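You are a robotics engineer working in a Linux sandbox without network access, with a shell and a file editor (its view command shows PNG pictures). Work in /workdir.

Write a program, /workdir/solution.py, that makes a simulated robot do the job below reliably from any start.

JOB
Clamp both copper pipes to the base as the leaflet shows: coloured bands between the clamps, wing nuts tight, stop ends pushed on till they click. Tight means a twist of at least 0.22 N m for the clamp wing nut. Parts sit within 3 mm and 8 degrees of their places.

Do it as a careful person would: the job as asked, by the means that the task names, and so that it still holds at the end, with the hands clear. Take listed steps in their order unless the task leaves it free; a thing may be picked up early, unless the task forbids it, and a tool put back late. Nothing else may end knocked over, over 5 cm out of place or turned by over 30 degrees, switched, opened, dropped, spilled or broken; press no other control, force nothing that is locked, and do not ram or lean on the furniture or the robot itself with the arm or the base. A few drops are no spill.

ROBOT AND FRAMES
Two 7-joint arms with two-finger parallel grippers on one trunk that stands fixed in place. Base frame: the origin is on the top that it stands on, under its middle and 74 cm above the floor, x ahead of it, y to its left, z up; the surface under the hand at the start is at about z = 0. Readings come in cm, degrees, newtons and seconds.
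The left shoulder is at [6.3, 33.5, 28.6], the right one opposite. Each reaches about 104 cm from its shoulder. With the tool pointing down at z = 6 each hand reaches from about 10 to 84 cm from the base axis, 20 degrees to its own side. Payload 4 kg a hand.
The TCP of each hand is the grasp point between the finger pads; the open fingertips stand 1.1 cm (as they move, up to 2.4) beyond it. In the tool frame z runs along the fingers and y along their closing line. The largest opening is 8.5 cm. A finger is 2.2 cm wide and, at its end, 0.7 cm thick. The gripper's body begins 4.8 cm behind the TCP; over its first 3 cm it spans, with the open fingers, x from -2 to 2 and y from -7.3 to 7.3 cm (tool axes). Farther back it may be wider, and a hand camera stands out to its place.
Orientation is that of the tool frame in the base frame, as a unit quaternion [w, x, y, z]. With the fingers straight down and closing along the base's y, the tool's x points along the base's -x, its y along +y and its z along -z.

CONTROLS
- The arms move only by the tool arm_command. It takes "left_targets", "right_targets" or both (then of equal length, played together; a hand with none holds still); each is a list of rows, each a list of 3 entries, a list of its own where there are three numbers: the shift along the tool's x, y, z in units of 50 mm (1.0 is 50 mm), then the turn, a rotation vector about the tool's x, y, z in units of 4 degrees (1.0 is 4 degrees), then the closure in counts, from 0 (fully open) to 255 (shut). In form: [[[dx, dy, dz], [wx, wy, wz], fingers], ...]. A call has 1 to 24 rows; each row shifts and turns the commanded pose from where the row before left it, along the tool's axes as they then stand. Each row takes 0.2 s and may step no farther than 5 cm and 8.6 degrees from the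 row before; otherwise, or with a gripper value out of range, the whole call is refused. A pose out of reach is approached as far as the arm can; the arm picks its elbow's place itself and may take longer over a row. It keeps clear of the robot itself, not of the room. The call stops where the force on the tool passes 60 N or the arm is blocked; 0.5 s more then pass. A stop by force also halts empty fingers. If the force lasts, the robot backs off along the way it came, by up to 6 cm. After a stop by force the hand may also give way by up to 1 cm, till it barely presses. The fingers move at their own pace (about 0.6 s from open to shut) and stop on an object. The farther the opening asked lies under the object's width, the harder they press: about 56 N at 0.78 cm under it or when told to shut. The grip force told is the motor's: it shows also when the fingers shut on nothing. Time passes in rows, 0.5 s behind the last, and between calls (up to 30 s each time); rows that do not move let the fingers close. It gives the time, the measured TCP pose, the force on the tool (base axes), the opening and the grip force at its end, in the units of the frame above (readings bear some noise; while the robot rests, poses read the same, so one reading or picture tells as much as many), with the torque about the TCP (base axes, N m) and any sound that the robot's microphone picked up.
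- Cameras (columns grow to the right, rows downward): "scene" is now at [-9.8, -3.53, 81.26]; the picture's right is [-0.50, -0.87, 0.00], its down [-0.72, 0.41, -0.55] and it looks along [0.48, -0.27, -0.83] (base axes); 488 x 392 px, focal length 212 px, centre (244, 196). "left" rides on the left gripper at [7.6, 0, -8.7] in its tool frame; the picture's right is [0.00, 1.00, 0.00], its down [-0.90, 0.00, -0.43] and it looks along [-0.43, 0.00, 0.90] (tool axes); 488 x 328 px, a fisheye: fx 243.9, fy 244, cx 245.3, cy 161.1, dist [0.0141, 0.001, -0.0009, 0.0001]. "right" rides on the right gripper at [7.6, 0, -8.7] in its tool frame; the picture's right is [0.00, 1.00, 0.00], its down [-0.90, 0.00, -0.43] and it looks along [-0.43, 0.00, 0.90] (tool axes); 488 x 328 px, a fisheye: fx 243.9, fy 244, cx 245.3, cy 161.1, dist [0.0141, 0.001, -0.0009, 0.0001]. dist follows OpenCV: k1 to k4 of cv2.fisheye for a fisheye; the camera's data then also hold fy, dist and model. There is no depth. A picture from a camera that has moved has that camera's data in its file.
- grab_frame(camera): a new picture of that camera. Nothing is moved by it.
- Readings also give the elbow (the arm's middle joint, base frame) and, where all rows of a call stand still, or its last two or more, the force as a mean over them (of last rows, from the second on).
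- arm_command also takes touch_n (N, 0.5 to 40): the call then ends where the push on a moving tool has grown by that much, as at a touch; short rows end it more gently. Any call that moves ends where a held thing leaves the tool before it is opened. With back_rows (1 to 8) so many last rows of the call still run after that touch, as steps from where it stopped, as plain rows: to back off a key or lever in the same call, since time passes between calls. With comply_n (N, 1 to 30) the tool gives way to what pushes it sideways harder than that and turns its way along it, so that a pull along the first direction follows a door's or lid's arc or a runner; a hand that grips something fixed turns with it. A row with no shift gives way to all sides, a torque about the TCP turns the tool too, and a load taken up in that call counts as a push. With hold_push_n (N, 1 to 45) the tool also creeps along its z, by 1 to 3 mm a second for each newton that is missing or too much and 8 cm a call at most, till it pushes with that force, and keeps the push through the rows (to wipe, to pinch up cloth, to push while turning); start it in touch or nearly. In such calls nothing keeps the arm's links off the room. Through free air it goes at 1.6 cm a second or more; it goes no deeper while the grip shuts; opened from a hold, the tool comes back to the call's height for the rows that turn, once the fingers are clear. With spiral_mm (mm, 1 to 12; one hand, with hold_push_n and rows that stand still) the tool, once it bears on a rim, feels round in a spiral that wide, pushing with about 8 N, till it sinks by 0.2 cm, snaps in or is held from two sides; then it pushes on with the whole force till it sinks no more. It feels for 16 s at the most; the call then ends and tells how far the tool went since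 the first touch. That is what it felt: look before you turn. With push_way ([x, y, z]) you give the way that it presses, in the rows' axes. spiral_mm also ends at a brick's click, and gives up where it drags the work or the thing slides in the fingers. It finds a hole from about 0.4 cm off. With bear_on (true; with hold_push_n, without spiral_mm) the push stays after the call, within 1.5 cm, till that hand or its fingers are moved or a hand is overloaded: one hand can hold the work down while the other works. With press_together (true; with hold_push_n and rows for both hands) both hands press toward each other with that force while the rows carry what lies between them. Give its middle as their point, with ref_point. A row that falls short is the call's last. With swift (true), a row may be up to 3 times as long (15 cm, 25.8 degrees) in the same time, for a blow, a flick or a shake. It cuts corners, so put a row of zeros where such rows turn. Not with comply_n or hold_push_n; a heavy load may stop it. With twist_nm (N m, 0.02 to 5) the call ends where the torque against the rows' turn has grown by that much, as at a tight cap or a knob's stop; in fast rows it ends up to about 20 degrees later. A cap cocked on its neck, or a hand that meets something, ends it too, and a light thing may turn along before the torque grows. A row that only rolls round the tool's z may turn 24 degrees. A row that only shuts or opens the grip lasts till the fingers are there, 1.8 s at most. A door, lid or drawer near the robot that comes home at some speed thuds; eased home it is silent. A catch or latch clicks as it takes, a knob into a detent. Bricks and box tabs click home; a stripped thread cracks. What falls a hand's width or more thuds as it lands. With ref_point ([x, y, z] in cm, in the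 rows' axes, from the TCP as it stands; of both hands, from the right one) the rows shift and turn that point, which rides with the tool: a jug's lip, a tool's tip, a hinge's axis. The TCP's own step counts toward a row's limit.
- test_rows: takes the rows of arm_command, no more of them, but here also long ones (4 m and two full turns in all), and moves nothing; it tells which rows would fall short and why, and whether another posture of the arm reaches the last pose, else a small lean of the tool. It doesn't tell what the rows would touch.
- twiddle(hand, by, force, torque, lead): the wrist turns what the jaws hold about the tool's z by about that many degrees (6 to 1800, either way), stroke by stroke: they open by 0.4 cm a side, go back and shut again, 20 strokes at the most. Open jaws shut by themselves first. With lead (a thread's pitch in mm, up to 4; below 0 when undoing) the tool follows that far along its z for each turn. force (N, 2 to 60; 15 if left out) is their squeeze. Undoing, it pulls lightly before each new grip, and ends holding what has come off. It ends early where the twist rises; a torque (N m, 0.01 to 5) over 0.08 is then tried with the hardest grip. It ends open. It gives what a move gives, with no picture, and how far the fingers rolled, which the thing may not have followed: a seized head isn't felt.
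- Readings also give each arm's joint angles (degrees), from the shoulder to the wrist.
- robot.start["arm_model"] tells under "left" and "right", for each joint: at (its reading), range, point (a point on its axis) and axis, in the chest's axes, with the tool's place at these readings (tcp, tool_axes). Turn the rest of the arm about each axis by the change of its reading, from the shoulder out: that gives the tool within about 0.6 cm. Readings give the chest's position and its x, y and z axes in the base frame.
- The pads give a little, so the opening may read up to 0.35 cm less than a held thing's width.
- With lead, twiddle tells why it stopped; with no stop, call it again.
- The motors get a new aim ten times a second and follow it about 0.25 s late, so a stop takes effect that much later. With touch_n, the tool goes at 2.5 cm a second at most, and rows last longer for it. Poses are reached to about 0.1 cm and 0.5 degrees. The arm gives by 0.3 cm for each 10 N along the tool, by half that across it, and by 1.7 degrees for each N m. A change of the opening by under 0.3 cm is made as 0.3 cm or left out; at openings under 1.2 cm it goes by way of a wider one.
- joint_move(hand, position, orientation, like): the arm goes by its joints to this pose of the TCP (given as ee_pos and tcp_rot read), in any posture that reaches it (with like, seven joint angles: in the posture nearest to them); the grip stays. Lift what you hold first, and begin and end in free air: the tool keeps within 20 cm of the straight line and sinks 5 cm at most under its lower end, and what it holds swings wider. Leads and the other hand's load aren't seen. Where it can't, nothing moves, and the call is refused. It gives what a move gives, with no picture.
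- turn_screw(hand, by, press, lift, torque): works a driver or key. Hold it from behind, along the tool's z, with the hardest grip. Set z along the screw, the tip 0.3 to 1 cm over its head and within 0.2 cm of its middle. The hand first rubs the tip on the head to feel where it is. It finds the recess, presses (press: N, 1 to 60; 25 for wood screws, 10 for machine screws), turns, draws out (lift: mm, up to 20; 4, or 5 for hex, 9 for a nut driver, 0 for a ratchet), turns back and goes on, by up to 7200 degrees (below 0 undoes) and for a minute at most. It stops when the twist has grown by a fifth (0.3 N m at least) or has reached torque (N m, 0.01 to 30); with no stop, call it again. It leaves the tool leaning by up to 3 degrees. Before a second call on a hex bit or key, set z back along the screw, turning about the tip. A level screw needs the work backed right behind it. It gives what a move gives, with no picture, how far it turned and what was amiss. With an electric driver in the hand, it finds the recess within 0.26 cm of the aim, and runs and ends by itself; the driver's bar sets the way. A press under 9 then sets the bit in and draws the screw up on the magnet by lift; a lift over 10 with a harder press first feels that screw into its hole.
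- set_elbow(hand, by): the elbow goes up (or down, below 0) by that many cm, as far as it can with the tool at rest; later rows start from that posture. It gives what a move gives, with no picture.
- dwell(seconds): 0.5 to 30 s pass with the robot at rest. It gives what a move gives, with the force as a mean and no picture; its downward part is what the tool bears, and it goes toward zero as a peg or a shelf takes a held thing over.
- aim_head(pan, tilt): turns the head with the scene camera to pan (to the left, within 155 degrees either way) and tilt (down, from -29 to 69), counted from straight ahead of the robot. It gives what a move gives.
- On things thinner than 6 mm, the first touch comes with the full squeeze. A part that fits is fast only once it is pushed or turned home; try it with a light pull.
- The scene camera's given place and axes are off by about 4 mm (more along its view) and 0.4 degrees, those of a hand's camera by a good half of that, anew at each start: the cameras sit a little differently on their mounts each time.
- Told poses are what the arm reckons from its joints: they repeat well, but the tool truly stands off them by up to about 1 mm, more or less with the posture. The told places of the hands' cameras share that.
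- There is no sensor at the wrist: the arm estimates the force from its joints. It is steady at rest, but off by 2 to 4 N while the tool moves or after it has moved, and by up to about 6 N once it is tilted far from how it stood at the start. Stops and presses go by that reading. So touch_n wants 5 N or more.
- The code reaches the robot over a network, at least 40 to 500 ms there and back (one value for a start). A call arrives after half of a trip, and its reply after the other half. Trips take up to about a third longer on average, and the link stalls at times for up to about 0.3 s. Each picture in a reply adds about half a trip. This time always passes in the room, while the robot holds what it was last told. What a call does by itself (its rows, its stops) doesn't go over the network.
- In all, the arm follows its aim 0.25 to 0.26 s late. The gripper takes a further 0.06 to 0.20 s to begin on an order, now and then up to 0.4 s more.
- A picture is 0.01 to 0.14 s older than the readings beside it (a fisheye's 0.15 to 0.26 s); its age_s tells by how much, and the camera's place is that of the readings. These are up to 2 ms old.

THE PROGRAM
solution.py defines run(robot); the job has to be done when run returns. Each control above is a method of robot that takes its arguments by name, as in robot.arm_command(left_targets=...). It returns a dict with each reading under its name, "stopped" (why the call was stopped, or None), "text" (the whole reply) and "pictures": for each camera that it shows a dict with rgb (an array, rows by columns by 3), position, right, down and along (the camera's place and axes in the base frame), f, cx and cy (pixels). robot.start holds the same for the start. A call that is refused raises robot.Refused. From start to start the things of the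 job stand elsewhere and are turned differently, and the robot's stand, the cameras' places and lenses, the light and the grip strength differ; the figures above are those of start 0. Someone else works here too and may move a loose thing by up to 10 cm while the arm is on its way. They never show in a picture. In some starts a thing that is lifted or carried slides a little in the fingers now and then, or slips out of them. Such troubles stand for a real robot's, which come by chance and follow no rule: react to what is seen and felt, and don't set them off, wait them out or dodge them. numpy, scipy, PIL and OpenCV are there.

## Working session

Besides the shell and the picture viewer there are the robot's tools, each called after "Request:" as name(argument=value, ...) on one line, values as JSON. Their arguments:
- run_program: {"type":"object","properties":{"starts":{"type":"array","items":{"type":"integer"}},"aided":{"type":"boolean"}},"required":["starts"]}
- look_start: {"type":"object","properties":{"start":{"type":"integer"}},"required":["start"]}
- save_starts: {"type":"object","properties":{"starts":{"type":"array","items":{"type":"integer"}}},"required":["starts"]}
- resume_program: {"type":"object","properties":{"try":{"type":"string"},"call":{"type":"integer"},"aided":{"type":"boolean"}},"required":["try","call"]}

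Start 0 reads:
t: 0.0
left_ee_pos: [54.35, -0.66, 29.17]
left_tcp_rot: [0.0, 0.0, 1.0, 0.0]
left_wrist_force: [0.0, 0.0, 0.0]
left_ft_torque: [0.0, 0.0, 0.0]
left_opening: 8.52
left_grasp_force: 0.0
left_joint angles: [28.6, 41.7, -15.2, 49.5, 10.0, 89.8, 139.9]
left_elbow: [30.71, 20.1, 60.11]
right_ee_pos: [47.88, -51.72, 23.81]
right_tcp_rot: [0.002, 0.0, 1.0, 0.001]
right_wrist_force: [0.0, 0.0, 0.0]
right_ft_torque: [0.0, 0.0, 0.0]
right_opening: 8.52
right_grasp_force: 0.0
right_joint angles: [0.8, 26.2, 37.7, 90.5, -17.0, 69.0, -139.9]
right_elbow: [24.88, -33.39, 66.19]
chest position: [-0.0, 0.0, 28.58]
chest axes: [[1.0, 0.0, 0.0], [0.0, 1.0, 0.0], [0.0, 0.0, 1.0]]
head pan, tilt: [-29.7, 56.4]
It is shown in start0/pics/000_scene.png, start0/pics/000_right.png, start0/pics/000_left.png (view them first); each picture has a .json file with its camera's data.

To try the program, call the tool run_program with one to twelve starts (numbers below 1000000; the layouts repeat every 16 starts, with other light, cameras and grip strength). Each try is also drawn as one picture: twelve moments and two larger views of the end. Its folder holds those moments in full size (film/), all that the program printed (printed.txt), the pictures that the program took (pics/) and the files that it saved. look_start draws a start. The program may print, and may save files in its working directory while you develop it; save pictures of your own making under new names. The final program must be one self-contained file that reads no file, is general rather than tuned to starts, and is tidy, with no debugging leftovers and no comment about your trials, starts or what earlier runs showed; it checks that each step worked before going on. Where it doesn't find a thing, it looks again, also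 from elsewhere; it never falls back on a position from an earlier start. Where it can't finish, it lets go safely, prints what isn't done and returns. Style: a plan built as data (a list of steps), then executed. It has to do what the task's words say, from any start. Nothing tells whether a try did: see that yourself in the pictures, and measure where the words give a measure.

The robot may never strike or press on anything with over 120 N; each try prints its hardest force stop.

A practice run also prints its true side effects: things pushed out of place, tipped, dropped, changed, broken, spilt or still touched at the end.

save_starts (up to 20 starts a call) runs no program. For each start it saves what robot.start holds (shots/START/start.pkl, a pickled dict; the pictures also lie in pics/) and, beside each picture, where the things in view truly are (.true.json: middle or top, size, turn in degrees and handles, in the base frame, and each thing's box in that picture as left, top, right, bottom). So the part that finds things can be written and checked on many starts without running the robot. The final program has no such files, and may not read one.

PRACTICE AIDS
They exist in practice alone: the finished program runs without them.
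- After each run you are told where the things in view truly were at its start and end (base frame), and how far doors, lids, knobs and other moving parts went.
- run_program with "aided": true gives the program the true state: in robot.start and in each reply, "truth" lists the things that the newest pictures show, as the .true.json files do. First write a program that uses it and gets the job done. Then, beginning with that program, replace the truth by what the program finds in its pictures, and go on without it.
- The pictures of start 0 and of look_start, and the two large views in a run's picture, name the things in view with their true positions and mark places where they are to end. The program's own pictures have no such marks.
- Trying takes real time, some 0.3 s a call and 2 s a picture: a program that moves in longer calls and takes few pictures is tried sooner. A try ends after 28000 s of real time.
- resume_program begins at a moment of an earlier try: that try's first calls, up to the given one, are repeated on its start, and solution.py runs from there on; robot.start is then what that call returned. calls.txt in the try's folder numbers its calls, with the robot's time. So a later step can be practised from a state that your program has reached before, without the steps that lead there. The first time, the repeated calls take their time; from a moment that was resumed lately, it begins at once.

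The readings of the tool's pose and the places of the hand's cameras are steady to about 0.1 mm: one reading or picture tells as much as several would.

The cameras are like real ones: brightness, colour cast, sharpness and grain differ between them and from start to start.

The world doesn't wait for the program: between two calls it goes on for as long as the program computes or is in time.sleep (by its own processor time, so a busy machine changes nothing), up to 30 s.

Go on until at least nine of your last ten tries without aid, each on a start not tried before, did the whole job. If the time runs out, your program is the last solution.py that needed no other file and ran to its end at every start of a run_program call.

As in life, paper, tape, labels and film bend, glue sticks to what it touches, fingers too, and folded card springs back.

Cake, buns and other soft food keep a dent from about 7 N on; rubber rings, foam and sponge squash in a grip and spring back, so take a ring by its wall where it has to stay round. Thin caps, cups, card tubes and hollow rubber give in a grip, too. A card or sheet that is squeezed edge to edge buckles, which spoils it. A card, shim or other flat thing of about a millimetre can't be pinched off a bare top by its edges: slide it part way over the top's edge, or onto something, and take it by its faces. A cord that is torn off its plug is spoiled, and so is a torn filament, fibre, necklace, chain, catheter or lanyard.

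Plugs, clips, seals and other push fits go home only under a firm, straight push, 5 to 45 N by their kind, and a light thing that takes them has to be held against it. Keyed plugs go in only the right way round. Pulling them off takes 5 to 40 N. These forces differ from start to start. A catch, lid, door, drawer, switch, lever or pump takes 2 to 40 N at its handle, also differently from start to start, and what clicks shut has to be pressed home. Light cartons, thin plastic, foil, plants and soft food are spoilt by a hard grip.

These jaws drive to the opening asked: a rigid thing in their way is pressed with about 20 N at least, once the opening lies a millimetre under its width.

```bash
cd /workdir; ls -laR . | head -50; cat start0/pics/*.json; nproc; free -g; python3 -c "import cv2, scipy, numpy; print(cv2.__version__, scipy.__version__, numpy.__version__)"; pip list 2>/dev/null
```

```text
.:
total 16
drwxr-xr-x  4 agent agent 4096 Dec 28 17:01 .
drwxr-xr-x 22 root  root  4096 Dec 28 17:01 ..
drwxr-xr-x  2 agent agent 4096 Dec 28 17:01 pics
drwxr-xr-x  3 agent agent 4096 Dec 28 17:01 start0

./pics:
total 8
drwxr-xr-x 2 agent agent 4096 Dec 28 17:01 .
drwxr-xr-x 4 agent agent 4096 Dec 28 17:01 ..

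./start0:
total 12
drwxr-xr-x 3 agent agent 4096 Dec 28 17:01 .
drwxr-xr-x 4 agent agent 4096 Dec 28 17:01 ..
drwxr-xr-x 2 agent agent 4096 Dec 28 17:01 pics

./start0/pics:
total 884
drwxr-xr-x 2 agent agent   4096 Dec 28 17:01 .
drwxr-xr-x 3 agent agent   4096 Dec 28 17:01 ..
-rw-r--r-- 1 agent agent    268 Jan  1  1970 000_left.json
-rw-r--r-- 1 agent agent 280434 Jan  1  1970 000_left.png
-rw-r--r-- 1 agent agent    268 Jan  1  1970 000_right.json
-rw-r--r-- 1 agent agent 247753 Jan  1  1970 000_right.png
-rw-r--r-- 1 agent agent    194 Jan  1  1970 000_scene.json
-rw-r--r-- 1 agent agent 349660 Jan  1  1970 000_scene.png
{"position": [46.85, -0.64, 37.93], "right": [0.0003, 1.0, -0.0012], "down": [0.9023, 0.0003, 0.4311], "along": [0.4311, -0.0012, -0.9023], "f": 243.9, "cx": 245.3, "cy": 161.1, "fy": 244.0, "dist": [0.0141, 0.001, -0.0009, 0.0001], "model": "fisheye", "age_s": 0.254}{"position": [40.25, -51.77, 32.41], "right": [0.0012, 1.0, 0.0009], "down": [0.9012, -0.0015, 0.4334], "along": [0.4334, 0.0003, -0.9012], "f": 243.9, "cx": 245.3, "cy": 161.1, "fy": 244.0, "dist": [0.0141, 0.001, -0.0009, 0.0001], "model": "fisheye", "age_s": 0.204}{"position": [-9.8, -3.53, 81.26], "right": [-0.496, -0.8683, 0.0], "down": [-0.7231, 0.4131, -0.5536], "along": [0.4807, -0.2746, -0.8328], "f": 211.5, "cx": 244.0, "cy": 196.0, "age_s": 0.092}2
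               total        used        free      shared  buff/cache   available
Mem:               3           0           3           0           0           3
Swap:              0           0           0
4.12.0 1.16.1 2.3.5
```

View /workdir/start0/pics/000_scene.png

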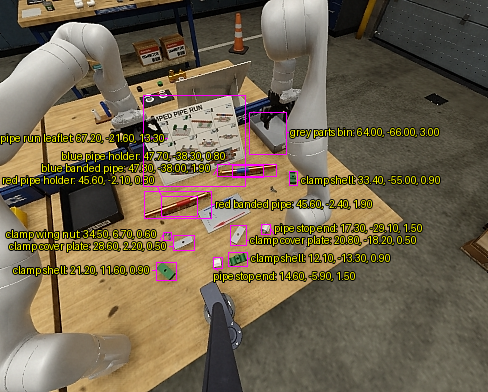

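View /workdir/start0/pics/000_right.png

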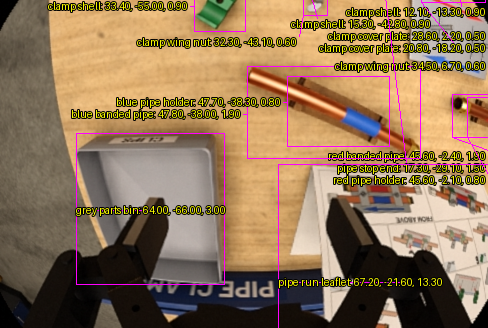

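View /workdir/start0/pics/000_left.png

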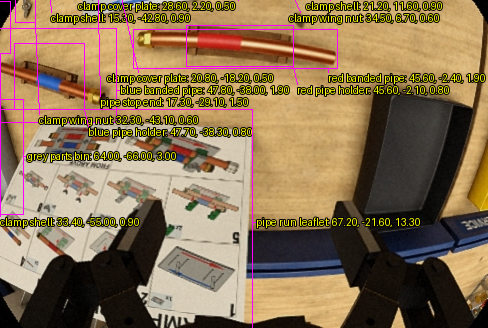

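Request:
save_starts(starts=[0,1,2,3,4,5,6,7,8,9,10,11,12,13,14,15])

```text
shots/0: start.pkl, pics/000_scene.true.json, pics/000_right.true.json, pics/000_left.true.json
shots/1: start.pkl, pics/000_scene.true.json, pics/000_right.true.json, pics/000_left.true.json
shots/2: start.pkl, 
shots/3: start.pkl, pics/000_scene.true.json, pics/000_right.true.json, pics/000_left.true.json
shots/4: start.pkl, 
shots/5: start.pkl, 
shots/6: start.pkl, pics/000_scene.true.json, pics/000_right.true.json, pics/000_left.true.json
shots/7: start.pkl, 
shots/8: start.pkl, 
shots/9: start.pkl, pics/000_scene.true.json, pics/000_right.true.json, pics/000_left.true.json
shots/10: start.pkl, 
shots/11: start.pkl, 
shots/12: start.pkl, 
shots/13: start.pkl, pics/000_scene.true.json, pics/000_right.true.json, pics/000_left.true.json
shots/14: start.pkl, 
shots/15: start.pkl, 
```

```bash
cd /workdir; find shots | head -100; cat shots/0/pics/000_scene.true.json; python3 -c "
import pickle
s=pickle.load(open('shots/0/start.pkl','rb'))
for k,v in s.items():
    if k=='pictures':
        for c,p in v.items(): print(c,{a:(b if a!='rgb' else b.shape) for a,b in p.items()})
    else: print(k,v)
"
```

```text
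shots
shots/3
shots/3/start.pkl
shots/3/pics
shots/3/pics/000_scene.png
shots/3/pics/000_left.json
shots/3/pics/000_left.png
shots/3/pics/000_scene.json
shots/3/pics/000_scene.true.json
shots/3/pics/000_right.true.json
shots/3/pics/000_right.png
shots/3/pics/000_left.true.json
shots/3/pics/000_right.json
shots/8
shots/8/start.pkl
shots/8/pics
shots/8/pics/000_scene.png
shots/8/pics/000_left.json
shots/8/pics/000_left.png
shots/8/pics/000_scene.json
shots/8/pics/000_right.png
shots/8/pics/000_right.json
shots/5
shots/5/start.pkl
shots/5/pics
shots/5/pics/000_scene.png
shots/5/pics/000_left.json
shots/5/pics/000_left.png
shots/5/pics/000_scene.json
shots/5/pics/000_right.png
shots/5/pics/000_right.json
shots/9
shots/9/start.pkl
shots/9/pics
shots/9/pics/000_scene.png
shots/9/pics/000_left.json
shots/9/pics/000_left.png
shots/9/pics/000_scene.json
shots/9/pics/000_scene.true.json
shots/9/pics/000_right.true.json
shots/9/pics/000_right.png
shots/9/pics/000_left.true.json
shots/9/pics/000_right.json
shots/2
shots/2/start.pkl
shots/2/pics
shots/2/pics/000_scene.png
shots/2/pics/000_left.json
shots/2/pics/000_left.png
shots/2/pics/000_scene.json
shots/2/pics/000_right.png
shots/2/pics/000_right.json
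shots/11
shots/11/start.pkl
shots/11/pics
shots/11/pics/000_scene.png
shots/11/pics/000_left.json
shots/11/pics/000_left.png
shots/11/pics/000_scene.json
shots/11/pics/000_right.png
shots/11/pics/000_right.json
shots/13
shots/13/start.pkl
shots/13/pics
shots/13/pics/000_scene.png
shots/13/pics/000_left.json
shots/13/pics/000_left.png
shots/13/pics/000_scene.json
shots/13/pics/000_scene.true.json
shots/13/pics/000_right.true.json
shots/13/pics/000_right.png
shots/13/pics/000_left.true.json
shots/13/pics/000_right.json
shots/6
shots/6/start.pkl
shots/6/pics
shots/6/pics/000_scene.png
shots/6/pics/000_left.json
shots/6/pics/000_left.png
shots/6/pics/000_scene.json
shots/6/pics/000_scene.true.json
shots/6/pics/000_right.true.json
shots/6/pics/000_right.png
shots/6/pics/000_left.true.json
shots/6/pics/000_right.json
shots/14
shots/14/start.pkl
shots/14/pics
shots/14/pics/000_scene.png
shots/14/pics/000_left.json
shots/14/pics/000_left.png
shots/14/pics/000_scene.json
shots/14/pics/000_right.png
shots/14/pics/000_right.json
shots/7
shots/7/start.pkl
shots/7/pics
shots/7/pics/000_scene.png
shots/7/pics/000_left.json
shots/7/pics/000_left.png
{"time_s": 0.0, "things": [{"name": "clamp shell", "centre": [12.1, -13.3, 0.9], "size": [3.0, 6.7, 1.8], "yaw": 170.0, "tilt": 0, "foot_top_z": [0.0, 1.8], "box": [228, 252, 247, 266]}, {"name": "clamp shell", "centre": [21.2, 11.6, 0.9], "size": [3.0, 6.7, 1.8], "yaw": -66.0, "tilt": 180, "foot_top_z": [0.0, 1.8], "box": [156, 262, 176, 280]}, {"name": "clamp cover plate", "centre": [28.6, 2.2, 0.5], "size": [3.0, 7.5, 1.0], "yaw": -2.0, "tilt": 0, "foot_top_z": [0.0, 1.1], "box": [173, 235, 194, 250]}, {"name": "clamp shell", "centre": [33.4, -55.0, 0.9], "size": [3.0, 6.7, 1.8], "yaw": -123.0, "tilt": 0, "foot_top_z": [0.0, 1.8], "box":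 [289, 171, 297, 185]}, {"name": "clamp shell", "centre": [15.3, -42.8, 0.9], "size": [3.0, 6.7, 1.8], "yaw": -63.0, "tilt": 180, "foot_top_z": [0.0, 1.8]}, {"name": "clamp cover plate", "centre": [20.8, -18.2, 0.5], "size": [3.0, 7.5, 1.0], "yaw": 31.0, "tilt": 0, "foot_top_z": [0.0, 1.1], "box": [230, 225, 246, 245]}, {"name": "red banded pipe", "centre": [45.6, -2.4, 1.9], "size": [2.5, 2.9, 28.6], "yaw": -96.0, "tilt": 90, "foot_top_z": [0.6, 3.1], "box": [144, 191, 211, 218]}, {"name": "blue banded pipe", "centre": [47.8, -38.0, 1.9], "size": [2.5, 2.9, 28.6], "yaw": -110.0, "tilt": 90, "foot_top_z": [0.6, 3.1], "box": [217, 164, 276, 176]}, {"name": "clamp wing nut", "centre": [34.5, 6.7, 0.6], "size": [3.9, 1.6, 2.2], "yaw": -150.0, "tilt": 113, "foot_top_z": [-0.5, 1.8], "box": [163, 232, 171, 240]}, {"name": "clamp wing nut", "centre": [32.3, -43.1, 0.6], "size": [3.9, 1.6, 2.2], "yaw": 5.0, "tilt": 113, "foot_top_z": [-0.5, 1.8]}, {"name": "pipe stop end", "centre": [14.6, -5.9, 1.5], "size": [3.0, 3.0, 2.8], "yaw": 73.0, "tilt": 90, "foot_top_z": [0.0, 3.1], "box": [213, 257, 222, 268]}, {"name": "pipe stop end", "centre": [17.3, -29.1, 1.5], "size": [3.0, 3.0, 2.8], "yaw": 124.0, "tilt": 90, "foot_top_z": [0.0, 3.1], "box": [261, 224, 270, 234]}, {"name": "blue pipe holder", "centre": [47.7, -38.3, 0.8], "size": [15.0, 4.4, 1.6], "yaw": -110.0, "tilt": 0, "foot_top_z": [0.0, 1.6], "box": [232, 165, 263, 177]}, {"name": "red pipe holder", "centre": [45.6, -2.1, 0.8], "size": [15.0, 4.4, 1.6], "yaw": -96.0, "tilt": 0, "foot_top_z": [0.0, 1.6], "box": [161, 196, 197, 216]}, {"name": "grey parts bin", "centre": [64.0, -66.0, 3.0], "size": [20.0, 26.0, 6.0], "yaw": -90.0, "tilt": 0, "foot_top_z": [0.0, 6.0], "box": [249, 112, 286, 154]}, {"name": "pipe run leaflet",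 "centre": [67.2, -21.6, 13.3], "size": [42.0, 19.3, 26.5], "yaw": -94.0, "tilt": 0, "foot_top_z": [0.0, 26.5], "box": [143, 95, 245, 186]}]}stopped None
text t: 0.0
left_ee_pos: [54.35, -0.66, 29.17]
left_tcp_rot: [0.0, 0.0, 1.0, 0.0]
left_wrist_force: [0.0, 0.0, 0.0]
left_ft_torque: [0.0, 0.0, 0.0]
left_opening: 8.52
left_grasp_force: 0.0
left_joint angles: [28.6, 41.7, -15.2, 49.5, 10.0, 89.8, 139.9]
left_elbow: [30.71, 20.1, 60.11]
right_ee_pos: [47.88, -51.72, 23.81]
right_tcp_rot: [0.002, 0.0, 1.0, 0.001]
right_wrist_force: [0.0, 0.0, 0.0]
right_ft_torque: [0.0, 0.0, 0.0]
right_opening: 8.52
right_grasp_force: 0.0
right_joint angles: [0.8, 26.2, 37.7, 90.5, -17.0, 69.0, -139.9]
right_elbow: [24.88, -33.39, 66.19]
chest position: [-0.0, 0.0, 28.58]
chest axes: [[1.0, 0.0, 0.0], [0.0, 1.0, 0.0], [0.0, 0.0, 1.0]]
head pan, tilt: [-29.7, 56.4]
t 0.0
left_ee_pos [54.35, -0.66, 29.17]
left_tcp_rot [0.0, 0.0, 1.0, 0.0]
left_wrist_force [0.0, 0.0, 0.0]
left_ft_torque [0.0, 0.0, 0.0]
left_opening 8.52
left_grasp_force 0.0
left_joint angles [28.6, 41.7, -15.2, 49.5, 10.0, 89.8, 139.9]
left_elbow [30.71, 20.1, 60.11]
right_ee_pos [47.88, -51.72, 23.81]
right_tcp_rot [0.002, 0.0, 1.0, 0.001]
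right_wrist_force [0.0, 0.0, 0.0]
right_ft_torque [0.0, 0.0, 0.0]
right_opening 8.52
right_grasp_force 0.0
right_joint angles [0.8, 26.2, 37.7, 90.5, -17.0, 69.0, -139.9]
right_elbow [24.88, -33.39, 66.19]
chest position [-0.0, 0.0, 28.58]
chest axes [[1.0, 0.0, 0.0], [0.0, 1.0, 0.0], [0.0, 0.0, 1.0]]
head pan, tilt [-29.7, 56.4]
scene {'position': array([-9.8 , -3.53, 81.26]), 'right': array([-0.496 , -0.8683,  0.    ]), 'down': array([-0.7231,  0.4131, -0.5536]), 'along': array([ 0.4807, -0.2746, -0.8328]), 'f': 211.5, 'cx': 244.0, 'cy': 196.0, 'age_s': 0.092, 'rgb': (392, 488, 3)}
right {'position': array([ 40.25, -51.77,  32.41]), 'right': array([1.2e-03, 1.0e+00, 9.0e-04]), 'down': array([ 0.9012, -0.0015,  0.4334]), 'along': array([ 4.334e-01,  3.000e-04, -9.012e-01]), 'f': 243.9, 'cx': 245.3, 'cy': 161.1, 'fy': 244.0, 'dist': array([ 0.0141,  0.001 , -0.0009,  0.0001]), 'model': 'fisheye', 'age_s': 0.204, 'rgb': (328, 488, 3)}
left {'position': array([46.85, -0.64, 37.93]), 'right': array([ 3.0e-04,  1.0e+00, -1.2e-03]), 'down': array([9.023e-01, 3.000e-04, 4.311e-01]), 'along': array([ 0.4311, -0.0012, -0.9023]), 'f': 243.9, 'cx': 245.3, 'cy': 161.1, 'fy': 244.0, 'dist': array([ 0.0141,  0.001 , -0.0009,  0.0001]), 'model': 'fisheye', 'age_s': 0.254, 'rgb': (328, 488, 3)}
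arm_model {'left': {'at': [28.63, 41.69, -15.22, 49.51, 10.04, 89.77, 139.85], 'range': [[-175.0, 175.0], [-126.0, 126.0], [-175.0, 175.0], [2.0, 145.0], [-175.0, 175.0], [-117.0, 117.0], [-175.0, 175.0]], 'point': [[6.0, 33.0, -12.83], [6.26, 33.47, 0.0], [18.85, 27.33, 15.71], [30.72, 20.14, 31.53], [46.25, 6.23, 31.58], [54.34, -0.62, 31.54], [54.34, -0.64, 14.8]], 'axis': [[0.0, 0.0, -1.0], [0.4791, 0.8778, 0.0], [0.5839, -0.3187, 0.7467], [0.6343, 0.7531, -0.1746], [0.7645, -0.6447, -0.0033], [0.6447, 0.7645, -0.0002], [0.0005, -0.0006, -1.0]], 'slides': [False, False, False, False, False, False, False], 'tcp': [54.35, -0.65, 0.59], 'tool_axes': [[-1.0, -0.0001, -0.0005], [-0.0001, 1.0, -0.0006], [0.0005, -0.0006, -1.0]]}, 'right': {'at': [0.83, 26.19, 37.68, 90.51, -16.96, 68.99, -139.94], 'range': [[-175.0, 175.0], [-126.0, 126.0], [-175.0, 175.0], [2.0, 145.0], [-175.0, 175.0], [-117.0, 117.0], [-175.0, 175.0]], 'point': [[6.0, -33.0, -12.83], [6.01, -33.54, 0.0], [15.3, -34.04, 18.88], [24.93, -33.4, 37.59], [40.17, -45.41, 29.97], [47.76, -51.76, 26.18], [47.82, -51.73, 9.44]], 'axis': [[0.0, 0.0, 1.0], [-0.0145, 0.9999, 0.0], [-0.4414, -0.0064, -0.8973], [0.537, 0.7993, -0.2698], [-0.715, 0.601, 0.3573], [0.6443, 0.7648, 0.0028], [-0.0028, -0.0013, 1.0]], 'slides': [False, False, False, False, False, False, False], 'tcp': [47.86, -51.71, -4.77], 'tool_axes': [[-1.0, 0.0008, -0.0028], [0.0008, 1.0, 0.0013], [0.0028, 0.0013, -1.0]]}}
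```

```bash
cd /workdir; mkdir -p v; cat > up.py <<'E'
import sys, cv2
# up.py in out scale [x0 y0 x1 y1]
im=cv2.imread(sys.argv[1]); s=float(sys.argv[3])
if len(sys.argv)>4:
    x0,y0,x1,y1=map(int,sys.argv[4:8]); im=im[y0:y1,x0:x1]
cv2.imwrite(sys.argv[2],cv2.resize(im,None,fx=s,fy=s,interpolation=cv2.INTER_CUBIC))
E
python3 up.py shots/0/pics/000_scene.png v/a.png 6 110 80 330 300
python3 - <<'E'
import cv2, numpy as np
ims=[cv2.imread(f'shots/{i}/pics/000_scene.png') for i in range(16)]
for k in range(2):
    rows=[np.hstack(ims[k*8+r*4:k*8+r*4+4]) for r in range(2)]
    cv2.imwrite(f'v/all{k}.png',np.vstack(rows))
E
```

```text
(no output)
```

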